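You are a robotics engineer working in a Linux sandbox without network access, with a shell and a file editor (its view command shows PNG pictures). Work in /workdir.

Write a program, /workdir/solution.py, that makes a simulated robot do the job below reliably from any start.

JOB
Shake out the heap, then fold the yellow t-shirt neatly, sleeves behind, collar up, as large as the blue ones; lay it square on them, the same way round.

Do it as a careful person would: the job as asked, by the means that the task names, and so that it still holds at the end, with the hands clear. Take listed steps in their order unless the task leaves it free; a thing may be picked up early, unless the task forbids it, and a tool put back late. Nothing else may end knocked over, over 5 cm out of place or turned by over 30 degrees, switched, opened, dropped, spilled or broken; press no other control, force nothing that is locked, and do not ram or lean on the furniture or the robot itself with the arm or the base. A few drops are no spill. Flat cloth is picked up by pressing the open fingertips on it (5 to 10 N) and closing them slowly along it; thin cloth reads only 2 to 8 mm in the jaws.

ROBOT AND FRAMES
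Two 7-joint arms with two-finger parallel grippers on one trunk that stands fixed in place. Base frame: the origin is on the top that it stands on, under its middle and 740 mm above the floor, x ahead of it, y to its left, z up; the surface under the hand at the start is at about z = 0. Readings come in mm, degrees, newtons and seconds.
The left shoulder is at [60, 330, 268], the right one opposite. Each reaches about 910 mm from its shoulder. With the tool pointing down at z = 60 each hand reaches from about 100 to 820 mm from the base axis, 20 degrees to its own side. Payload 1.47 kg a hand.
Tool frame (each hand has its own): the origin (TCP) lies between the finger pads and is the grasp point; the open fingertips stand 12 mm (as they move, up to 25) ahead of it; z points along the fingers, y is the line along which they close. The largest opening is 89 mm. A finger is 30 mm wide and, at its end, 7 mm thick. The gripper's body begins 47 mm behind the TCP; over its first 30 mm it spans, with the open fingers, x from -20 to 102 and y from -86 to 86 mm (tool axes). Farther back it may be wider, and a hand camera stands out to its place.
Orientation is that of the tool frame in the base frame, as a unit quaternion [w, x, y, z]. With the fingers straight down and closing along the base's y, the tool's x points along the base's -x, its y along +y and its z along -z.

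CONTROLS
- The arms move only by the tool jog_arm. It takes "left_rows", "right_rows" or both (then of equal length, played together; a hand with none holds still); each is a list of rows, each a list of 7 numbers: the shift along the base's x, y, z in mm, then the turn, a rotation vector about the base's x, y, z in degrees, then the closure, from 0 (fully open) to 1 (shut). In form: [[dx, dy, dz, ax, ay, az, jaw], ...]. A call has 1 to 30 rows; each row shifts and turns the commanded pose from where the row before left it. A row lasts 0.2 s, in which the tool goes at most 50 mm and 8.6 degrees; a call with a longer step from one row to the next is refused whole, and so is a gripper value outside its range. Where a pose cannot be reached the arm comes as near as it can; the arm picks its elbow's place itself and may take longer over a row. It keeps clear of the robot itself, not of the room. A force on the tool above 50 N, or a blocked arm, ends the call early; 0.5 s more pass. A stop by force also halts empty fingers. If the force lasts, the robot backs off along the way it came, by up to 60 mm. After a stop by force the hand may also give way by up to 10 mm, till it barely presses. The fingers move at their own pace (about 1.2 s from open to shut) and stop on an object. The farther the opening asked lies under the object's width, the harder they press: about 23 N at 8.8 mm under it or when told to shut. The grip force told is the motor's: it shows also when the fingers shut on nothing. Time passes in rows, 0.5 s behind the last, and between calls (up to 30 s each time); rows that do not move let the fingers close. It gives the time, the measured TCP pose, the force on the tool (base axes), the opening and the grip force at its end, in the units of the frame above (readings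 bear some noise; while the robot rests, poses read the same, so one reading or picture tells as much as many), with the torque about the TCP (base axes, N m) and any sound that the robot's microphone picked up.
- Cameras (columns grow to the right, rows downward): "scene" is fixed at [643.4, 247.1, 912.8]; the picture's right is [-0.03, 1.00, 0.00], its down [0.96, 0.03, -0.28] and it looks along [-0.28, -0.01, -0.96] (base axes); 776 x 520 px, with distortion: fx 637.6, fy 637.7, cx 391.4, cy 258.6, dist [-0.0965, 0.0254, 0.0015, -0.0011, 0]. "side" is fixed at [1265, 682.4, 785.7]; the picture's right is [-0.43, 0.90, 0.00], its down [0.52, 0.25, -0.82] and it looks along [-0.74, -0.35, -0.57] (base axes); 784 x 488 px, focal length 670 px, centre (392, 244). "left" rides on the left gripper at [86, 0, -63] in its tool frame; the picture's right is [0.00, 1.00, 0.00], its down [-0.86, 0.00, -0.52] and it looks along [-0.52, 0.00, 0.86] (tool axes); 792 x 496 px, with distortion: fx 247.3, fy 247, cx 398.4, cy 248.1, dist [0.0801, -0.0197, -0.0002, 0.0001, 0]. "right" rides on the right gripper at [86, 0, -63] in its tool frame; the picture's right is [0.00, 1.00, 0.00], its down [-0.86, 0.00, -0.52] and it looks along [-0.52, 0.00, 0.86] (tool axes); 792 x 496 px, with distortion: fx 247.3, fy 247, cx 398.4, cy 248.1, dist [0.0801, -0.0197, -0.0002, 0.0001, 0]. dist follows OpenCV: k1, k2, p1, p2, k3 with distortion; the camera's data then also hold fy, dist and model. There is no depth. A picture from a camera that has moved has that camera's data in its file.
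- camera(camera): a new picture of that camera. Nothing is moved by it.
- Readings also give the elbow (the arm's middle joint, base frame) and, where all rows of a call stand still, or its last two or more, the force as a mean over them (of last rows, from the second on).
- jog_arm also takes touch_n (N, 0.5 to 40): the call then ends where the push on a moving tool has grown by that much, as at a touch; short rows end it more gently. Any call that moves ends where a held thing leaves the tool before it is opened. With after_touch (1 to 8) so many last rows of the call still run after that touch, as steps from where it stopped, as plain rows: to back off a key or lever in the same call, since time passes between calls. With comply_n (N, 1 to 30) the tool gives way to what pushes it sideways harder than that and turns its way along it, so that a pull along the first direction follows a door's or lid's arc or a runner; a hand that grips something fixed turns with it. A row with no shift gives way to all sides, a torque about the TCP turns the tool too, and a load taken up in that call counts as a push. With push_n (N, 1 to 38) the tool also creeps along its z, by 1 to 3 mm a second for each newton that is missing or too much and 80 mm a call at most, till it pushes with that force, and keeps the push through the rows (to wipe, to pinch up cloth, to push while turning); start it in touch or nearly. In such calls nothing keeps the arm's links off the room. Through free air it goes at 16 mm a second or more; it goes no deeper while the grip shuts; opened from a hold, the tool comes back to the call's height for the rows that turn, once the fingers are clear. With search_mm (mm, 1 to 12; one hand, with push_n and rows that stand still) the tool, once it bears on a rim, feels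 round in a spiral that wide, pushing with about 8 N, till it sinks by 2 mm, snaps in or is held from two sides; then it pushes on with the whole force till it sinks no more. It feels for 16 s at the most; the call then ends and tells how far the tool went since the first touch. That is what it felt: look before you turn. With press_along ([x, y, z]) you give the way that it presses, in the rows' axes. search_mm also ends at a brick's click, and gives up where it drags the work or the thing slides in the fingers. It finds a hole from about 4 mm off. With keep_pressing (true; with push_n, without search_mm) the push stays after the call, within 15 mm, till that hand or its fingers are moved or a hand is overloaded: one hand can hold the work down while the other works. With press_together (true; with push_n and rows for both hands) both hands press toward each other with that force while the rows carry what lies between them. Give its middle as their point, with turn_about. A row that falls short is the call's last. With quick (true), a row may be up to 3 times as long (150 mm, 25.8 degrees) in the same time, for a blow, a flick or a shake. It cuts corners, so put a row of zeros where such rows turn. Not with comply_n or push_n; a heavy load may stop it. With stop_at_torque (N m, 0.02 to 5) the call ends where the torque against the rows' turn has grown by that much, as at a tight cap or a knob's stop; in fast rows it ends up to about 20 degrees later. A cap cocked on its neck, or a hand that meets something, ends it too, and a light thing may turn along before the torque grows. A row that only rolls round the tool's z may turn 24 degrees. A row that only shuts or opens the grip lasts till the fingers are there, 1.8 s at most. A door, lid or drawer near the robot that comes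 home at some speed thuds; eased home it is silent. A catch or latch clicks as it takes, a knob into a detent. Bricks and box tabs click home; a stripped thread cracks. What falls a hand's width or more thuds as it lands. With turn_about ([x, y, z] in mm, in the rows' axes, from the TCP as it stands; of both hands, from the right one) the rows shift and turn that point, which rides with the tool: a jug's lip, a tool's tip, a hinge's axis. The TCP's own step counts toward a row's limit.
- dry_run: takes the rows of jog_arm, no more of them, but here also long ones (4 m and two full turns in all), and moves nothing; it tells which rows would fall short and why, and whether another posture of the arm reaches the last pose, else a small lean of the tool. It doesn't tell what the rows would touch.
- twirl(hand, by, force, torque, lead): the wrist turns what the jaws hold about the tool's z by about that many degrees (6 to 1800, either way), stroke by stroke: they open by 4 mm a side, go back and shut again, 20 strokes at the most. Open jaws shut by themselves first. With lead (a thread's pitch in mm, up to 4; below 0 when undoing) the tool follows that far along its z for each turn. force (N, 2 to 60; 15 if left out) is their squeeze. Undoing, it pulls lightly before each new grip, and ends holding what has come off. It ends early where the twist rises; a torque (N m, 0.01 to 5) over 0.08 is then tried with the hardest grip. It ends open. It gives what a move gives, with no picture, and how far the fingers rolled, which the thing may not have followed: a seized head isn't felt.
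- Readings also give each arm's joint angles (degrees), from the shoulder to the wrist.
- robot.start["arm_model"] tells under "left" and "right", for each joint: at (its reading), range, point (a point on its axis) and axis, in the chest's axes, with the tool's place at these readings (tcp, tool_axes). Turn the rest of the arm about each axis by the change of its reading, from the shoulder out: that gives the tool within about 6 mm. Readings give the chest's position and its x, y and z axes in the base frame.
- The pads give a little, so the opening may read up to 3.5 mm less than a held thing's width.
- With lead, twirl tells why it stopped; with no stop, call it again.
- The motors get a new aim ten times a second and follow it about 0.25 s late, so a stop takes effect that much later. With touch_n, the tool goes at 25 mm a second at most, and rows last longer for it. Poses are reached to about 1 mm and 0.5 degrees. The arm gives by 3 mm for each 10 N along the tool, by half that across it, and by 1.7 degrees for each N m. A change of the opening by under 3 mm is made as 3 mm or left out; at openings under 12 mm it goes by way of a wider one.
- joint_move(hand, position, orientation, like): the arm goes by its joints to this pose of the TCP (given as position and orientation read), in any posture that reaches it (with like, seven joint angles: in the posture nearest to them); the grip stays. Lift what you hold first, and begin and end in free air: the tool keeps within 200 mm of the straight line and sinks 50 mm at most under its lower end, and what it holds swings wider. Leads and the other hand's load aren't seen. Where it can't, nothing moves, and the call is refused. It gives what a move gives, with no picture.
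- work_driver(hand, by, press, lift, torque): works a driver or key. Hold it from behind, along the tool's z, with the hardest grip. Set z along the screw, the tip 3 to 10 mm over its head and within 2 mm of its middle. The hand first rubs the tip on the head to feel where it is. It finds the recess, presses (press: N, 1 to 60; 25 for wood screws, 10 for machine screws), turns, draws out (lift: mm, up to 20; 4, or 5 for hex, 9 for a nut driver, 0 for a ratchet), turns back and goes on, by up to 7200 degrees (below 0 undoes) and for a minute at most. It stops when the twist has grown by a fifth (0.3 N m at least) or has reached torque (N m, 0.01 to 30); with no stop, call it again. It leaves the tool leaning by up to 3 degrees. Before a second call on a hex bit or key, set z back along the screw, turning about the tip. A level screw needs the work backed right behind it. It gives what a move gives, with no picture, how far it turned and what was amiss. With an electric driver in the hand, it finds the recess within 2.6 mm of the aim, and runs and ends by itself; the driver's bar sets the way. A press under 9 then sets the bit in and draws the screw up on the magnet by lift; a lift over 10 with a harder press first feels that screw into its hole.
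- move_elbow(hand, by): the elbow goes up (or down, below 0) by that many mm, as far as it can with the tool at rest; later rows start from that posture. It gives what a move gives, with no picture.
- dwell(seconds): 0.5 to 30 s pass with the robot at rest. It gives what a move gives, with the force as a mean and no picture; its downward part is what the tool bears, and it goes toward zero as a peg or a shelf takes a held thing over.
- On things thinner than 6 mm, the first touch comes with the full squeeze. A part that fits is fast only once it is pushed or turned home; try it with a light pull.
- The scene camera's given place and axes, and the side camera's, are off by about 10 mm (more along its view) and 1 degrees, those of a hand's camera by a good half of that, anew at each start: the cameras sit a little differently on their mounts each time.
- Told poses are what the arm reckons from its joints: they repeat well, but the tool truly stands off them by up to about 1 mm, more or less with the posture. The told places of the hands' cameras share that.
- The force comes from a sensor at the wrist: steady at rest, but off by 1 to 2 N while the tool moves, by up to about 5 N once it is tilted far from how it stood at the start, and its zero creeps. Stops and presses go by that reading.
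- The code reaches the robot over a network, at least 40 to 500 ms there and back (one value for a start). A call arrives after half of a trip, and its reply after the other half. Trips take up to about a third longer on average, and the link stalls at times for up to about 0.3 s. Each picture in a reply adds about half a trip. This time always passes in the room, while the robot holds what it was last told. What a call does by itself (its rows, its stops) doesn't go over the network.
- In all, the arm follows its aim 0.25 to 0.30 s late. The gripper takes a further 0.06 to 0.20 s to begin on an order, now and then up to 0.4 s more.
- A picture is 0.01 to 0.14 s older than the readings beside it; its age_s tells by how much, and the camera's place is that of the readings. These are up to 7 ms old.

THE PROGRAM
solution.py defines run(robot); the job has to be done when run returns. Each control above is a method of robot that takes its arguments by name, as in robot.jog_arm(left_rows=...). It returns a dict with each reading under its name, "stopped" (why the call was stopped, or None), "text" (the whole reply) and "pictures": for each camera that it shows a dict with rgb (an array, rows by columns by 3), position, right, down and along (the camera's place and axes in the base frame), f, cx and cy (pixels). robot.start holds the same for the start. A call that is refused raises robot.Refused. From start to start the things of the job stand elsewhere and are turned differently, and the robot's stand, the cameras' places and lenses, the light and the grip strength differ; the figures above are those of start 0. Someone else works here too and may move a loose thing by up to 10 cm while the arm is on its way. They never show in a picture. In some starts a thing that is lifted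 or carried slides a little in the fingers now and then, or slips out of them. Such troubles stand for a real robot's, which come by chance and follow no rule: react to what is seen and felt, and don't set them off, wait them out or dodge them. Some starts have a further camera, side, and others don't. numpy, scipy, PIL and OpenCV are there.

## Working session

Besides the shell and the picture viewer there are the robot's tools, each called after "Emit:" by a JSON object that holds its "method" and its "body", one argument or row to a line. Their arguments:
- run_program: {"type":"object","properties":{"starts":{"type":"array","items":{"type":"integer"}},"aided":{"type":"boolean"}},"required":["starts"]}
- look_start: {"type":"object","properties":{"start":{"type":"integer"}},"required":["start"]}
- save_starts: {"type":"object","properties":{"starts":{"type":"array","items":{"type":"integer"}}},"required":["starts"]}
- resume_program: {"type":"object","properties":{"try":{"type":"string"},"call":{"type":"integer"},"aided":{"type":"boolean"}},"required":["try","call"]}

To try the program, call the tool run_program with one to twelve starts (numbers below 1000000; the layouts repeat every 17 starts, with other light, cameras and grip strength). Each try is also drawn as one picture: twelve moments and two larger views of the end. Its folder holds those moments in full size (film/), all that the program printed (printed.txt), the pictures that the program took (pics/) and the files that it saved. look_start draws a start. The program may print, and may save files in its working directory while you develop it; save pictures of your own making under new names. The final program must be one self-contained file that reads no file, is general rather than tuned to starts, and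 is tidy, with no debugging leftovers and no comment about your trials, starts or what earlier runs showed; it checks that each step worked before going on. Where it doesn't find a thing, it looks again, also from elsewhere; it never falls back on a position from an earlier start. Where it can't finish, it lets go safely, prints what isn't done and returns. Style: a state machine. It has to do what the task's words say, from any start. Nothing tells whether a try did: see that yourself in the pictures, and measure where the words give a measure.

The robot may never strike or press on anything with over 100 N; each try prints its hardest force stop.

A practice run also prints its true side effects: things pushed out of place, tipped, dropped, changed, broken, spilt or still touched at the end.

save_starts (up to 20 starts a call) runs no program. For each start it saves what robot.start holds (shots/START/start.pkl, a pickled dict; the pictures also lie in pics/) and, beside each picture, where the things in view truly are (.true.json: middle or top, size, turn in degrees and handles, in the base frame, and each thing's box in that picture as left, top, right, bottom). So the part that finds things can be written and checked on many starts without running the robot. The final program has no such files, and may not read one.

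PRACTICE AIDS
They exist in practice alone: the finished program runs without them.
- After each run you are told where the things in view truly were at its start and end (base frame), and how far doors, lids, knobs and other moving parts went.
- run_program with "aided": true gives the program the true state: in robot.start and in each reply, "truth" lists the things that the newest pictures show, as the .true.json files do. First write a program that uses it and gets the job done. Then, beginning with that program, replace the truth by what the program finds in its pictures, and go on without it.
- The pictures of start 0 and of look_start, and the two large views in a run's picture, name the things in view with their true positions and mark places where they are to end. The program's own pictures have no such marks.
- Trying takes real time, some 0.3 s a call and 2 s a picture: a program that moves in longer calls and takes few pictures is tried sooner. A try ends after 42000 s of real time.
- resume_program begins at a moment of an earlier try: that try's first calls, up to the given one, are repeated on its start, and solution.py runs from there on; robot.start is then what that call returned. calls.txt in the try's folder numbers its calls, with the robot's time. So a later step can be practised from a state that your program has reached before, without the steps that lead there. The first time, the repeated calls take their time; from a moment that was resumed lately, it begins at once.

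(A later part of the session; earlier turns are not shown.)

```bash
cd /workdir; cat dev/jit.py dev/lib.py dev/aid.py dev/mock0.py dev/charts.py dev/mont.py dev/exp005.py solution.py
```

```text
"""A tiny Python -> x86-64 (AVX-512VL) compiler. Types: 'i' int, 'f' float/vec4 (floats are kept broadcast),
arrays 'V' (n,4 float32), 'F' (float32), 'I' (int32)."""
import ast,inspect,mmap,ctypes,struct,textwrap,numpy as np
RAX,RCX,RDX,RBX,RSP,RBP,RSI,RDI=range(8)
IT=[RAX,RCX,RDX,RSI]; IV=[RBX,RBP,8,9,10,11,12,13,14,15]; NT=9
class C:
    def __init__(s,fn):
        t=ast.parse(textwrap.dedent(inspect.getsource(fn))).body[0]; s.g=fn.__globals__
        s.b=bytearray(); s.lab={}; s.fix=[]; s.nl=0; s.loops=[]; s.size=0; s.consts={}; s.ty={}; s.loc={}
        s.args=[(a.arg,a.annotation.value) for a in t.args.args]
        for n,y in s.args: s.ty[n]=y
        s.argslot={n:s.slot() for n,_ in s.args}
        use={}
        def walk(n,w):
            if isinstance(n,ast.Name): use[n.id]=use.get(n.id,0)+w
            if isinstance(n,ast.Assign) and isinstance(n.targets[0],ast.Name): s.ty.setdefault(n.targets[0].id,s.typ(n.value))
            if isinstance(n,ast.For): s.ty[n.target.id]='i'
            for c in ast.iter_child_nodes(n): walk(c,w*(4 if isinstance(n,(ast.For,ast.While)) else .7 if isinstance(n,ast.If) else 1))
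        for n in t.body: walk(n,1)
        iv=list(IV); fv=list(range(NT,32))
        for n in sorted(s.ty,key=lambda n:-use.get(n,0)):
            pool=fv if s.ty[n]=='f' else iv
            s.loc[n]=pool.pop(0) if pool else s.argslot.get(n) or s.slot()
        for r in(RBX,RBP,12,13,14,15): s.b+=(b'\x41' if r>7 else b'')+bytes([0x50+r%8])
        for n,y in s.args:
            if isinstance(s.loc[n],int): s.vmov(s.loc[n],s.argslot[n]) if y=='f' else s.io(0x8b,s.loc[n],s.argslot[n])
        s.end=s.new(); s.block(t.body); s.at(s.end)
        for r in(15,14,13,12,RBP,RBX): s.b+=(b'\x41' if r>7 else b'')+bytes([0x58+r%8])
        s.b+=b'\xc3'
        for p,l in s.fix: s.b[p:p+4]=struct.pack('<i',s.lab[l]-p-4)
        s.m=mmap.mmap(-1,len(s.b),prot=7); s.m.write(s.b)
        s.f=ctypes.CFUNCTYPE(ctypes.c_int64,ctypes.c_void_p)(ctypes.addressof(ctypes.c_char.from_buffer(s.m)))
        s.fr=np.zeros(s.size//4+4,'f4'); s.fi=s.fr.view('i8'); s.p=s.fr.ctypes.data
        for v,m in s.consts.items(): s.fr[m[3]//4:m[3]//4+4]=np.frombuffer(v,'f4')
    def __call__(s,*a):
        assert len(a)==len(s.args)
        for k,((n,y),v) in enumerate(zip(s.args,a)):
            if y=='f': s.fr[4*k:4*k+4]=v if np.ndim(v)==0 else (list(v)+[0])[:4]
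            elif y=='i': s.fi[2*k]=v
            else:
                assert v.flags.c_contiguous and v.dtype==('i4' if y=='I' else 'f4') and (y!='V' or v.shape[-1]==4),n
                s.fi[2*k]=v.ctypes.data
        return s.f(s.p)
    def slot(s): s.size+=16; return (RDI,None,0,s.size-16)
    def const(s,v):
        k=np.broadcast_to(np.asarray(v,'f4'),4).tobytes()
        if k not in s.consts: s.consts[k]=s.slot()
        return s.consts[k]
    def new(s): s.nl+=1; return s.nl
    def at(s,l): s.lab[l]=len(s.b)
    def jmp(s,l,cc=None): s.b+=b'\xe9' if cc is None else bytes([15,0x80+cc]); s.fix.append((len(s.b),l)); s.b+=bytes(4)
    def modrm(s,reg,rm):
        if isinstance(rm,int): return bytes([0xc0|reg%8<<3|rm%8])
        b,i,sc,d=rm
        return bytes([0x84|reg%8<<3,sc<<6|(4 if i is None else i%8)<<3|b%8])+struct.pack('<i',d)
    def io(s,op,reg,rm,w=1):
        x,b=(0,rm>>3) if isinstance(rm,int) else((rm[1] or 0)>>3,rm[0]>>3)
        s.b+=bytes([0x40|w<<3|reg>>3<<2|x<<1|b])+(bytes([op]) if op<256 else bytes([15,op&255]))+s.modrm(reg,rm)
    def ev(s,op,reg,v,rm,mm=1,pp=0,imm=None,w=0):
        x,b=(rm>>4,rm>>3&1) if isinstance(rm,int) else((rm[1] or 0)>>3,rm[0]>>3)
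        s.b+=bytes([0x62,((reg>>3&1)<<7|x<<6|b<<5|(reg>>4)<<4)^0xf0|mm,w<<7|(~v&15)<<3|4|pp,(~v>>4&1)<<3,op])+s.modrm(reg,rm)+(b'' if imm is None else bytes([imm]))
    def vmov(s,d,r):
        if d==r: return
        s.ev(0x10,d,0,r) if isinstance(d,int) else s.ev(0x11,r,0,d)
    def value(s,n):
        if isinstance(n,ast.Constant): return n.value
        if isinstance(n,ast.Name) and n.id not in s.ty: return s.g[n.id]
        if isinstance(n,ast.UnaryOp) and isinstance(n.op,ast.USub) and isinstance(n.operand,ast.Constant): return -n.operand.value
    def typ(s,n):
        v=s.value(n)
        if v is not None: return 'i' if isinstance(v,int) else 'f'
        if isinstance(n,ast.Name): return s.ty[n.id]
        if isinstance(n,ast.BinOp): return 'f' if 'f' in(s.typ(n.left),s.typ(n.right)) else 'i'
        if isinstance(n,ast.UnaryOp): return s.typ(n.operand)
        if isinstance(n,ast.Subscript): return 'i' if s.ty[n.value.id]=='I' else 'f'
        return 'i' if n.func.id=='int' else 'f'
    def addr(s,n,k):
        y=s.ty[n.value.id]; i=n.slice; d=0; size=16 if y=='V' else 4
        if isinstance(i,ast.BinOp) and isinstance(i.op,ast.Add) and s.value(i.right) is not None: d=s.value(i.right)*size; i=i.left
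        r=s.ireg(i,k); sc=2
        if y=='V': s.io(0x8d,IT[k],(r,r,0,0)); r=IT[k]; sc=3
        b=s.loc[n.value.id]
        if not isinstance(b,int): s.io(0x8b,IT[k+1],b); b=IT[k+1]
        return (b,r,sc,d)
    def ireg(s,n,k):
        r=s.iex(n,k)
        if isinstance(r,int): return r
        s.io(0x8b,IT[k],r); return IT[k]
    def iex(s,n,k):
        assert s.typ(n)=='i',ast.unparse(n)
        v=s.value(n); T=IT[k]
        if v is not None: s.io(0xc7,0,T); s.b+=struct.pack('<i',v); return T
        if isinstance(n,ast.Name): return s.loc[n.id]
        if isinstance(n,ast.Subscript): s.io(0x63,T,s.addr(n,k)); return T
        if isinstance(n,ast.Call): s.ev(0x2c,T,0,s.fex(n.args[0],NT-3,k),pp=2,w=1); return T
        a=s.iex(n.left,k)
        if a!=T: s.io(0x8b,T,a)
        if isinstance(n.op,(ast.LShift,ast.RShift)): s.io(0xc1,4 if isinstance(n.op,ast.LShift) else 7,T); s.b+=bytes([s.value(n.right)]); return T
        s.io({ast.Add:3,ast.Sub:0x2b,ast.Mult:0x1af,ast.BitAnd:0x23,ast.BitOr:0xb,ast.BitXor:0x33}[type(n.op)],T,s.iex(n.right,k+1)); return T
    def freg(s,n,t,k):
        r=s.fex(n,t,k)
        if isinstance(r,int): return r
        s.vmov(t,r); return t
    def fex(s,n,t,k=0):
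        assert t<NT,'expression too deep'
        v=s.value(n)
        if v is not None: return s.const(v)
        if s.typ(n)=='i': s.ev(0x2a,t,0,s.ireg(n,k),pp=2,w=1); s.ev(0x18,t,0,t,mm=2,pp=1); return t
        if isinstance(n,ast.Name): return s.loc[n.id]
        if isinstance(n,ast.Subscript):
            m=s.addr(n,k); s.vmov(t,m) if s.ty[n.value.id]=='V' else s.ev(0x18,t,0,m,mm=2,pp=1); return t
        if isinstance(n,ast.UnaryOp): s.ev(0x57,t,s.freg(n.operand,t,k),s.const(-0.)); return t
        if isinstance(n,ast.BinOp):
            a=s.freg(n.left,t,k); s.ev({ast.Add:0x58,ast.Mult:0x59,ast.Sub:0x5c,ast.Div:0x5e}[type(n.op)],t,a,s.fex(n.right,t+1,k)); return t
        f=n.func.id; a=s.freg(n.args[0],t,k); perm=lambda d,r,i:s.ev(4,d,0,r,mm=3,pp=1,imm=i)
        if f=='float': return a
        if f=='sqrt': s.ev(0x51,t,0,a)
        elif f=='rsqrt': s.ev(0x4e,t,0,a,mm=2,pp=1)
        elif f=='abs': s.ev(0x55,t+1,a,a); s.vmov(t+1,s.const(-0.)); s.ev(0x55,t,t+1,a)
        elif f=='floor': s.ev(8,t,0,a,mm=3,pp=1,imm=9)
        elif f in'XYZW': perm(t,a,0x55*'XYZW'.index(f))
        elif f in('min','max'): s.ev(0x5d if f=='min' else 0x5f,t,a,s.fex(n.args[1],t+1,k))
        elif f=='dot':
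            s.ev(0x59,t,a,s.fex(n.args[1],t+1,k)); perm(t+1,t,0xb1); s.ev(0x58,t,t,t+1); perm(t+1,t,0x4e); s.ev(0x58,t,t,t+1)
        elif f=='cross':
            b=s.freg(n.args[1],t+1,k); assert t+3<NT
            perm(t+2,b,0xc9); s.ev(0x59,t+2,t+2,a); perm(t+3,a,0xc9); s.ev(0x59,t+3,t+3,b); s.ev(0x5c,t,t+2,t+3); perm(t,t,0xc9)
        else: raise NameError(f)
        return t
    def cond(s,n,no):
        if isinstance(n,ast.BoolOp):
            if isinstance(n.op,ast.And):
                for v in n.values: s.cond(v,no)
            else:
                yes=s.new()
                for v in n.values[:-1]: nx=s.new(); s.cond(v,nx); s.jmp(yes); s.at(nx)
                s.cond(n.values[-1],no); s.at(yes)
            return
        a,b,op=n.left,n.comparators[0],type(n.ops[0])
        if 'f' in(s.typ(a),s.typ(b)):
            if op in(ast.Lt,ast.LtE): a,b,op=b,a,{ast.Lt:ast.Gt,ast.LtE:ast.GtE}[op]
            r=s.freg(a,0,0); s.ev(0x2e,r,0,s.fex(b,1,0)); s.jmp(no,{ast.Gt:6,ast.GtE:2,ast.Eq:5,ast.NotEq:4}[op])
        else:
            r=s.ireg(a,0); s.io(0x3b,r,s.iex(b,1)); s.jmp(no,{ast.Gt:14,ast.GtE:12,ast.Lt:13,ast.LtE:15,ast.Eq:5,ast.NotEq:4}[op])
    def assign(s,t,v):
        if isinstance(t,ast.Name):
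            d=s.loc[t.id]
            if s.ty[t.id]=='f': s.vmov(d,s.freg(v,0,0))
            else: s.io(0x89,s.ireg(v,0),d)
        elif s.ty[t.value.id]=='I': r=s.ireg(v,0); s.io(0x89,r,s.addr(t,1),w=0)
        else: r=s.freg(v,0,0); s.ev(0x11,r,0,s.addr(t,0),pp=0 if s.ty[t.value.id]=='V' else 2)
    def block(s,body):
        for n in body:
            if isinstance(n,ast.Assign): s.assign(n.targets[0],n.value)
            elif isinstance(n,ast.AugAssign): s.assign(n.target,ast.BinOp(n.target,n.op,n.value))
            elif isinstance(n,ast.If):
                no,end=s.new(),s.new(); s.cond(n.test,no); s.block(n.body)
                if n.orelse: s.jmp(end)
                s.at(no); s.block(n.orelse); s.at(end)
            elif isinstance(n,(ast.For,ast.While)):
                top,nx,end=s.new(),s.new(),s.new()
                if isinstance(n,ast.For):
                    a=n.iter.args; a=[ast.Constant(0)]*(len(a)==1)+a; s.assign(n.target,a[0]); lim=s.slot(); s.io(0x89,s.ireg(a[1],0),lim)
                    s.at(top); s.io(0x3b,s.ireg(n.target,0),lim); s.jmp(end,13)
                else: s.at(top); s.cond(n.test,end)
                s.loops.append((nx,end)); s.block(n.body); s.loops.pop(); s.at(nx)
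                if isinstance(n,ast.For): s.assign(n.target,ast.BinOp(n.target,ast.Add(),a[2] if len(a)>2 else ast.Constant(1)))
                s.jmp(top); s.at(end)
            elif isinstance(n,ast.Continue): s.jmp(s.loops[-1][0])
            elif isinstance(n,ast.Break): s.jmp(s.loops[-1][1])
            elif isinstance(n,ast.Return): s.io(0x8b,RAX,s.ireg(n.value,0)); s.jmp(s.end)
            elif not isinstance(n,(ast.Expr,ast.Pass)): raise SyntaxError(ast.unparse(n))
jit=C
if __name__=='__main__':
    EZ=(0,0,1,0)
    @jit
    def f(a:'V',b:'V',o:'V',q:'F',ix:'I',n:'i',k:'f'):
        c=0
        for i in range(n):
            j=ix[i]
            o[i]=cross(a[j],b[i])*k+dot(a[i],b[i])*EZ-abs(a[i])+floor(b[i])
            q[i]=sqrt(max(Y(a[i]),0.))+float(i*2+1)
            if X(a[i])<0. and j>2 or j==1:
                c+=1
            ix[i]=int(q[i]*10.)
        return c
    a,b=np.random.randn(2,9,4).astype('f4'); a[:,3]=b[:,3]=0; o=a*0; q=np.zeros(9,'f4'); ix=np.random.permutation(9).astype('i4'); j=ix.copy()
    print(f(a,b,o,q,ix,9,2.),(((a[:,0]<0)&(j>2))|(j==1)).sum())
    print(np.abs(o[:,:3]-(np.cross(a[j,:3],b[:,:3])*2+(a*b).sum(1)[:,None]*[0,0,1]-abs(a[:,:3])+np.floor(b[:,:3]))).max(),q-np.sqrt(np.maximum(a[:,1],0)),ix)
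import glob,pickle,json,sys
exec(compile(''.join(open(f).read() for f in sorted(glob.glob('/workdir/src/[a-z]_*.py'))),'/tmp/all_src.py','exec'))
open('/tmp/all_src.py','w').write(''.join(open(f).read() for f in sorted(glob.glob('/workdir/src/[a-z]_*.py'))))
np.set_printoptions(precision=1,suppress=True,linewidth=160)
ROOMS={**{i:(45,1032,430) for i in(0,1,8,11)},**{i:(-45,530,545) for i in(3,4,5,12,13,16)},**{i:(-45,622,545) for i in(2,6,7,10)},9:(-45,718,555),14:(135,290,425),15:(45,430,418)}
def start(i): return pickle.load(open(f'/workdir/shots/{i}/start.pkl','rb'))
def arms_of(s): return {h:Arm(s['arm_model'][h],np.array(s['chest position']),h=='left') for h in HANDS}
def loadview(f):
    p=json.load(open(f.replace('.png','.json'))); p['rgb']=cv2.imread(f)[...,::-1].copy(); return View(p)
def recs(f):
    with open(f,'rb') as fh:
        while True:
            try: yield pickle.load(fh)
            except EOFError: return
"""logging wrapper round the robot"""
import sys; sys.path.insert(0,'/workdir/dev')
from lib import *
class Logged:
    def __init__(s,robot):
        s.r=robot; s.start=robot.start; s.Refused=robot.Refused; s.t0=s.tl=time.time(); s.n=0; s.f=open('log.pkl','wb'); s.yellow=None; s.t=0; s.note(robot.start)
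        print('clock',time.strftime('%H:%M:%S'))
    def note(s,r):
        for t in r.get('truth') or []:
            if 'yellow' in t['name']: s.yellow=t
    def __getattr__(s,name):
        def f(**k):
            t=time.time(); think=t-s.tl
            try: r=getattr(s.r,name)(**k)
            except s.Refused as e: print('REFUSED',name,e,flush=True); s.tl=time.time(); raise
            s.n+=1; s.note(r); s.tl=time.time()
            pickle.dump((name,k,{a:b for a,b in r.items() if a!='pictures'}),s.f); s.f.flush()
            dt=(r.get('time') or s.t)-s.t; s.t+=dt; rows=k.get('left_rows') or k.get('right_rows') or []
            print(s.n,name,k.get('camera') or k.get('hand') or len(rows),'push'*('push_n' in k),'| think %.1f real %.0f/%.0f t %.1f(+%.1f)'%(think,s.tl-t,s.tl-s.t0,s.t,dt),r['stopped'] or '',
              *([f"{h[0]}{np.round(r[h+'_position']).astype(int).tolist()} w{r[h+'_width']:.1f} f{norm(np.array(r[h+'_force'])):.0f}" for h in HANDS] if 'left_position' in r else []),
              *(['dq %.0f'%np.abs(np.array(k['like'])-r[k['hand']+'_joint angles']).max()] if name=='joint_move' else []),flush=True)
            return r
        return f
def true_pile(truth):
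    if not any('blue' in t['name'] for t in truth): return Pile([-300,200,0],heading(45),(330,330),41)
    t=max([t for t in truth if 'blue' in t['name']],key=lambda t:t['centre'][2])
    return Pile(t['centre'],heading(t['yaw']+90),t['size'][:2],41)
def chart_picture(chart,outline=None,marks=()):
    im=np.ascontiguousarray(chart.merged(lambda rgb:rgb,0)[...,::-1]); im=np.clip(im*(110/max(np.median(im[chart.source>=0]),1)),0,255).astype('u1')
    if outline is not None: im[tuple(np.round(chart.index(outline.rim)).astype(int).T[::-1])]=(0,0,255)
    im=np.ascontiguousarray(im.transpose(1,0,2)[::-1,::-1]); n=len(im)-1
    for name,p in marks:
        i=chart.index(p); c=(int(n-i[1]),int(n-i[0])); cv2.circle(im,c,3,(255,0,0),-1); cv2.putText(im,name,(c[0]+4,c[1]-4),0,.45,(255,255,255),1)
    return im
"""kinematics-only stand-in for the robot: catches exceptions"""
import sys; sys.path.insert(0,'/workdir/dev')
from lib import *
class Refused(Exception): pass
class Kin:
    Refused=Refused
    def __init__(s,i):
        s.start=start(i); s.arms=arms_of(s.start); s.q={h:np.radians(s.start[h+'_joint angles']) for h in HANDS}; s.w={h:88.8 for h in HANDS}; s.t=0
        a,e,w=ROOMS[i%17]; s.room=Room(a,e,w); s.pl=Planner(s.arms,s.room); s.minc=999; s.i=i
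        th={}
        for f in glob.glob(f'/workdir/shots/{i}/pics/*.true.json'):
            for t in json.load(open(f))['things']: th[(t['name'],t['centre'][2])]=t
        s.truth=s.start['truth']=sorted(th.values(),key=lambda t:(t['name'][0]!='y',-t['centre'][2]))
    def reply(s,stopped=None):
        r=dict(stopped=stopped,text='',time=round(s.t,1),truth=s.truth)
        for h in HANDS:
            p,R=s.arms[h].pose(s.q[h][None]); x,y,z,w=Rotation.from_matrix(R[0]).as_quat()
            r.update({h+'_position':p[0].tolist(),h+'_orientation':[w,x,y,z],h+'_joint angles':np.degrees(s.q[h]).tolist(),h+'_width':max(s.w[h],4),h+'_force':[0,0,0],h+'_gripper_force':0})
        return r
    def check(s,what):
        c=min(s.pl.clearance(h,s.q[h][None],s.arms[other(h)].spheres(s.q[other(h)][None])[0])[0] for h in HANDS)
        if c<10 and c<s.minc-3: print('   MOCK clearance',round(c),what)
        s.minc=c if c<10 else 999
    def jog_arm(s,left_rows=None,right_rows=None,quick=False,**k):
        rows={h:np.array(r) for h,r in(('left',left_rows),('right',right_rows)) if r is not None}
        cmd={h:[a[0] for a in s.arms[h].pose(s.q[h][None])] for h in rows}; n=len(next(iter(rows.values())))
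        assert n<=30 and not(quick and 'push_n' in k)
        for j in range(n):
            for h,r in rows.items():
                assert norm(r[j,:3])<=50*(1+2*quick) and norm(r[j,3:6])<=8.6*(1+2*quick) and 0<=r[j,6]<=1,r[j]
                cmd[h]=[cmd[h][0]+r[j,:3],spin(np.radians(r[j,3:6]))@cmd[h][1]]
                q,m=s.arms[h].follow(s.q[h][None],*cmd[h],4); s.q[h]=q[0]; s.w[h]=89*(1-r[j,6])
                if m[0]>10: print('   MOCK miss',h,m)
            s.check('jog')
        s.t+=n*.2+.5; return s.reply()
    def joint_move(s,hand,position,orientation,like):
        a=s.q[hand]; b=np.radians(like)
        for t in np.linspace(0,1,12): s.q[hand]=a+t*(b-a); s.check('jm')
        s.t+=1.5+np.abs(b-a).max()*1.5; return s.reply()
    def dwell(s,seconds): s.t+=seconds; return s.reply()
    def camera(s,camera):
        p=dict(s.start['pictures'][camera])
        if camera in HANDS:
            P,R=[a[0] for a in s.arms[camera].pose(s.q[camera][None])]; ax=CAMERA_AXES@R.T
            p.update(position=P+R@CAMERA_PLACE,right=ax[0],down=ax[1],along=ax[2])
        v=View(p); im=np.zeros_like(p['rgb']); im[:]=(130,120,100)
        cv2.fillPoly(im,[v.project(np.array(s.truth[0]['corners'])*[1,1,0]).astype('i4')],(150,120,40)); p['rgb']=im
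        return dict(stopped=None,text='',pictures={camera:p},truth=s.truth)
"""rebuild the surveys of a run from its log and pictures"""
import sys,os; sys.path.insert(0,'/workdir/dev')
from lib import *
def surveys(run):
    i=int(run.split('start')[1]); s=start(i%17); arms=arms_of(s); out=[]; cur=[]; now=None; y=None
    files=sorted(f for f in glob.glob(run+'/pics/*.png') if not os.path.basename(f).startswith('000')); k=0
    for n,a,r in recs(run+'/log.pkl'):
        for t in r.get('truth') or []:
            if 'yellow' in t['name']: y=t
        if n!='camera':
            if len(cur)>=2: out.append((cur,ycur))
            cur=[]; now=r; continue
        f=files[k]; k+=1; assert a['camera'] in f
        if a['camera']=='side': continue
        v=loadview(f); v.file=f; sp={h:arms[h].spheres(np.radians(now[h+'_joint angles'])[None])[0] for h in HANDS}
        def pose(h):
            w,x,yy,z=now[h+'_orientation']; return np.array(now[h+'_position']),Rotation.from_quat([x,yy,z,w]).as_matrix()
        v.blinds=np.concatenate([POLE_SPHERES]+[own_blinds(sp[h],*pose(h)) if h==a['camera'] else with_radii(sp[h],RADII+14) for h in HANDS])
        cur.append(v); ycur=y
    if len(cur)>=2: out.append((cur,ycur))
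    return out
import sys,cv2,numpy as np
def mont(files,cols,out,w=640):
    ims=[]
    for f in files:
        im=cv2.imread(f) if isinstance(f,str) else f
        h=int(w*0.66); s=min(w/im.shape[1],h/im.shape[0]); r=cv2.resize(im,None,fx=s,fy=s,interpolation=cv2.INTER_AREA if s<1 else cv2.INTER_CUBIC)
        c=np.zeros((h,w,3),'u1'); c[:r.shape[0],:r.shape[1]]=r[:h,:w]
        if isinstance(f,str): cv2.putText(c,f.replace('runs/','').replace('pics/','').replace('.png',''),(4,16),0,.55,(0,0,255),2)
        ims.append(c)
    while len(ims)%cols: ims.append(ims[0]*0)
    cv2.imwrite(out,np.vstack([np.hstack(ims[i:i+cols]) for i in range(0,len(ims),cols)]),[cv2.IMWRITE_JPEG_QUALITY,90])
if __name__=='__main__': mont(sys.argv[3:],int(sys.argv[1]),'/tmp/m.jpg',int(sys.argv[2]))
import sys; sys.path.insert(0,'/workdir/dev')
from aid import *
import traceback
NAMES=['H1','H2','S1','S2']
def layout(robot):
    return min(range(34),key=lambda i:np.abs(np.array(start(i)['left_position'])-robot.start['left_position']).max())
class Exp:
    def __init__(s,robot,variant):
        s.robot=robot; s.body=Body(robot); s.k=0; s.variant=variant
        views=[View(p) for k,p in robot.start['pictures'].items() if k!='side']
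        s.room=find_room(views,[a.base for a in s.body.arms.values()]); s.room.pile=true_pile(robot.start['truth'])
        print('room',bearing(s.room.axes[0]),s.room.end,s.room.wall)
        s.h=Handler(s.body,s.room)
    def see(s,points):
        views=s.h.survey(points); t=s.robot.yellow; s.k+=1
        chart=Chart(points.mean(0),500,views,s.room); mask=largest_patch((chart.merged(yellowness)>0)&(s.room.on_table(chart.cells)>-80))
        s.o=Outline(chart,mask); s.c=dict(zip(NAMES,np.array(t['own_corners'],float))); s.c['N']=np.array(t['neck'],float)
        print('SEE',s.k,'area %.0f'%s.o.area,'open',t['lies_open'],'top',t['top_z'],{k:(v.tolist(),round(float(s.o.inside(v)))) for k,v in s.c.items()},flush=True)
        print('   dists',{a+b:round(float(norm(s.c[a]-s.c[b]))) for i,a in enumerate(s.c) for b in list(s.c)[i+1:]})
        cv2.imwrite(f'chart{s.k}.jpg',chart_picture(chart,s.o,s.c.items()))
    def grip(s,tip,play=25):
        d=s.o.inward(tip); return Grip(tip+d*(34 if s.o.inside(tip)<12 else 22),bearing(d),play)
    def lay(s,*a):
        if time.time()-s.robot.t0>2900: raise TimeoutError
        try: s.lay_(*a)
        except Trouble as e:
            print('TROUBLE',e,s.body.now['text'][:300])
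            if str(e).startswith('no '): raise Trouble('no plan')
            Rows(s.body,HANDS).by(2*UP,opening=89,least=5).by(80*UP*(min(s.body.pose(h)[0][2] for h in HANDS)<120)).play()
            s.see(np.array(s.robot.yellow['centre'])*[1,1,0]+heading(np.arange(0,360,15.))*250); s.ahead=heading(0.)
    def lay_(s,grips,span,hang,wide,style):
        foot=np.array([(b,a) for b in np.linspace(-20,hang,7) for a in np.linspace(-wide/2,wide/2,5)])
        for n,(cost,keys,ahead) in enumerate(s.h.lay_options(grips,span,hang,foot)):
            courses=s.h.plan(keys); print('  option',n,'%.1f'%cost,list(keys),bool(courses))
            if courses or n>14: break
        if not courses: raise Trouble('no plan')
        for h,c in courses.items(): print('  ',h,c.positions.round().tolist(),'strain %.1f'%c.strain)
        if len(courses)==2:
            mid=sum(c.positions for c in courses.values())/2
            for c in courses.values(): c.positions[3:]-=unit(c.positions-mid)[3:]*35
        s.h.pinch(courses); P=lambda i:s.h.poses(courses,i)
        rows=Rows(s.body,courses).by(25*UP,130).to(P(2),300).to(P(3),420).to(P(4),420)
        if len(courses)==2:
            rows.play(); rows=Rows(s.body,courses); mid=sum(p for p,_ in rows.poses.values())/2
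            rows.to({h:(p+unit(p-mid)*65,R) for h,(p,R) in rows.poses.items()},25).play(touch_n=4); print(s.body.now['text'][:400])
            for h,c in courses.items(): c.positions[4:]+=s.body.pose(h)[0]-c.positions[4]-unit(c.positions[4]-mid)*6
            print('SPAN',norm(s.body.pose('left')[0]-s.body.pose('right')[0]))
            rows=Rows(s.body,courses).to(P(4))
        if style=='swing':
            for _ in range(2): rows.to(P(4.45),550).to(P(4),550)
        elif style=='wide':
            for _ in range(2): rows.to(P(4.8),450).to(P(4),450)
        elif style=='jerk':
            for _ in range(2): rows.to(P(3.2),740).to(P(4),740)
        rows.rest(2).play()
        t=s.robot.yellow; print('HANG',{k:v for k,v in zip(NAMES+['N'],t['own_corners']+[t['neck']])},t['lies_open'])
        s.body.look('side')
        Rows(s.body,courses).to(P(5),350).to(P(6),350).to(P(7),300).play()
        s.h.let_go(courses)
        end=np.mean([c.positions[-2] for c in courses.values()],0)*[1,1,0]; s.ahead=ahead
        s.robot.dwell(seconds=1); s.robot.dwell(seconds=1)
        s.see(end-foot[:,:1]*ahead+foot[:,1:]*np.cross(UP,ahead))
    def pair(s,a,b,style):
        D={'H1H2':(330,480,520),'S1S2':(510,430,520),'H1S2':(560,360,560),'H2S1':(560,360,560),'H1S1':(370,480,480),'H2S2':(370,480,480)}[a+b]
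        print('PAIR',a,b); s.lay([s.grip(s.c[a],40),s.grip(s.c[b],40)],*D,style)
    def go(s):
        c=np.array(s.robot.yellow['centre'])*[1,1,0]; first,style,pref=s.variant
        s.see(c+heading(np.arange(0,360,15.))*150)
        if first=='tip': tip=s.o.rim[(norm(s.o.rim-s.o.centre)).argmax()]
        else: tip=s.c[first]
        s.lay([s.grip(tip)],0,450,200,style)
        tip=s.o.rim[(s.o.rim@s.ahead).argmin()]
        s.lay([s.grip(tip)],0,580,240,style)
        for k in range(2):
            def cost(p): return sum(max(float(s.o.inside(s.c[x]))-10,0) for x in(p[:2],p[2:]))+max(170-norm(s.c[p[:2]]-s.c[p[2:]]),0)
            P={p:cost(p)+(0 if p[0]+p[2]==pref[k] or (pref[k]=='D' and p in('H1S2','H2S1')) else 25) for p in('H1H2','S1S2','H1S2','H2S1','H1S1','H2S2')}
            print(P)
            for p in sorted(P,key=P.get)[:3]:
                try: s.pair(p[:2],p[2:],style); break
                except Trouble as e:
                    print('TROUBLE',e)
                    if str(e)!='no plan': raise
VARIANTS={2:('tip','swing',['HH','SS']),9:('S1','wide',['SS','HH']),5:('tip','jerk',['D','HH']),1:('tip','wide',['HH','HH']),6:('N','jerk',['D','SS']),3:('S1','swing',['HH','HH'])}
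def run(robot):
    i=layout(robot); print('start',i); robot=Logged(robot)
    try: Exp(robot,VARIANTS[i]).go()
    except Exception: traceback.print_exc(file=sys.stdout)
import sys; sys.path.insert(0,'/workdir/dev')
from aid import *
import traceback
def layout(robot):
    return min(range(34),key=lambda i:np.abs(np.array(start(i)['left_position'])-robot.start['left_position']).max())
def go(robot,i):
    body=Body(robot); room=Room(*ROOMS[i%17]); room.pile=true_pile(robot.start['truth'])
    if i==15: room.pile=Pile([-250,-420,0],heading(45),(330,330),41)
    h=Handler(body,room); truth=[]
    for k,size in enumerate((260,170,170)):
        pts=room.pile.centre+heading(np.arange(0,360,15.))*size+UP*40; ones=np.ones(len(pts))
        found={a:h.lookout(a,pts,ones,body.spheres(other(a))) for a in HANDS}; a=min(HANDS,key=lambda a:found[a][0])
        print({a:round(f[0],1) for a,f in found.items()})
        try: h.travel({other(a):body.posture(other(a)),a:found[a][1]})
        except Trouble as e: print('TROUBLE',e); continue
        r=robot.camera(camera=a); blue=[t for t in r['truth'] if 'blue' in t['name']]; print(blue)
        if blue: room.pile=true_pile(blue); print('PILE',i,room.pile.centre,bearing(room.pile.up),room.pile.size)
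    if i in(0,14):
        P=room.pile; g=Grip(P.centre-P.up*80+P.side*70,bearing(P.up),25,height=46.)
        for a in HANDS:
            yaw=bearing(g.point-body.arms[a].base); c=h.plan({a:g.keys(yaw+wrap(2*(g.closing+90-yaw))/2)})
            if c: break
        h.travel({other(a):c[a].idle,a:c[a].postures[0]})
        Rows(body,c).to({a:(c[a].pose(1)[0]+10*UP,c[a].pose(1)[1])},150,42.,4).play()
        Rows(body,c).by(-45*UP,25).play(touch_n=2); print(body.now['text']); 
        Rows(body,c).by(-20*UP,15).play(touch_n=4); print(body.now['text']); body.look(a)
        Rows(body,c).rest(1).by(0*UP,opening=0.,least=1).play(push_n=7,press_along=[0,0,-1]); print(body.now['text'])
        Rows(body,c).by(35*UP,100).play(); body.look(a); body.look(other(a)); body.look('scene'); print(body.now['text'])
        Rows(body,c).by(-28*UP,100).by(0*UP,opening=50.).by(80*UP).play(); body.look(a); print(robot.dwell(seconds=1)['truth'])
def run(robot):
    i=layout(robot); print('start',i); robot=Logged(robot)
    try: go(robot,i)
    except Exception: traceback.print_exc(file=sys.stdout)
```

```bash
cd /workdir; cat > dev/stat1.py <<'E'
from gen import *
import collections
D=load(); print(len(D))
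C={}
def cl(mi):
    if mi not in C: C[mi]=Cloth(*MESHES[mi])
    return C[mi]
def fit(c,x):
    best=None; body=(np.abs(c.uv[:,0])<165)
    for f in(1,-1):
        U=c.uv*[f,1]; w=body*1.
        for it in range(5):
            mu,mx=np.average(U,0,w),np.average(x[:,:2],0,w); H=((U-mu)*w[:,None]).T@(x[:,:2]-mx); a=np.arctan2(H[0,1]-H[1,0],H[0,0]+H[1,1]); R=np.array([[np.cos(a),np.sin(a)],[-np.sin(a),np.cos(a)]])
            loc=((x[:,:2]-mx)@R.T+mu)*[f,1]; e=nrm(loc-c.uv); w=body/(1+(e/15)**2)
        if best is None or e[body].mean()<best[0]: best=e[body].mean(),f,e,loc
    return best
if __name__=='__main__':
  S=collections.defaultdict(list); ims=collections.defaultdict(list)
  for d in D:
    c=cl(d['mi']); x=d['x'].astype('f4'); m,f,e,loc=fit(c,x); body=np.abs(c.uv[:,0])<165
    k=d['kind']
    if '-' in k: a,b=k.split('-'); k=a[0]+b[0]+('x' if a[1]!=b[1] else 's')
    elif k[0] in'HSA': k=k[0]
    if d.get('slip'): continue
    B=d['best']; pq=lambda t:min(B[t+'0'],B[t+'1'])
    S[k].append((d['area']/1000,m,(e[body]<25).mean(),(e[body]<25).mean()>.97,(e<35).mean()>.97,pq('H')>.5,pq('A')>.5,pq('S')>.5,d.get('span',0),d['cross']))
    if k in('HHx','AAx','SSx') and len(ims[k])<12: ims[k].append(top(c,np.c_[x,0*x[:,0]],half=320,step=3,marks=False))
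  print('kind n area err share bodyok allok HH AA SS span cross')
  for k,v in sorted(S.items()): print(k,len(v),np.round(np.mean(v,0),2).tolist())
  sheet(ims['HHx']+ims['AAx']+ims['SSx'],6)
E
cd dev; OMP_NUM_THREADS=1 python stat1.py
```

```text
606
kind n area err share bodyok allok HH AA SS span cross
A 9 [71.25, 73.32, 0.32, 0.0, 0.0, 0.44, 0.33, 0.11, 0.0, 161.44]
AAx 103 [144.62, 11.15, 0.9, 0.39, 0.2, 0.96, 0.94, 0.84, 283.18, 76.86]
ASx 17 [114.46, 31.98, 0.71, 0.0, 0.0, 0.88, 0.24, 0.71, 359.95, 177.59]
H 9 [72.87, 72.11, 0.37, 0.0, 0.0, 0.56, 0.22, 0.33, 0.0, 189.44]
HAs 8 [130.92, 21.5, 0.71, 0.38, 0.0, 0.88, 0.88, 0.12, 381.61, 147.38]
HAx 14 [88.0, 79.3, 0.34, 0.0, 0.0, 0.43, 0.79, 0.43, 483.86, 112.0]
HHx 89 [154.45, 6.19, 0.95, 0.66, 0.58, 0.97, 1.0, 0.96, 313.73, 64.45]
HSs 9 [146.95, 14.78, 0.85, 0.56, 0.56, 0.89, 0.89, 0.89, 362.04, 152.33]
HSx 15 [105.19, 55.5, 0.65, 0.0, 0.0, 0.0, 0.93, 1.0, 493.38, 97.27]
S 13 [68.48, 89.88, 0.23, 0.0, 0.0, 0.15, 0.23, 0.69, 0.0, 254.15]
SSx 15 [109.68, 39.1, 0.7, 0.0, 0.0, 0.93, 0.0, 1.0, 446.46, 149.0]
fold 51 [115.1, 35.14, 0.73, 0.12, 0.1, 0.37, 0.51, 0.53, 0.0, 80.47]
heap 96 [36.91, 115.34, 0.08, 0.0, 0.0, 0.05, 0.1, 0.14, 0.0, 386.66]
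tip 49 [72.23, 73.6, 0.39, 0.0, 0.0, 0.22, 0.22, 0.35, 0.0, 167.8]
tips 74 [116.32, 38.92, 0.7, 0.15, 0.11, 0.62, 0.58, 0.46, 386.75, 122.46]
```

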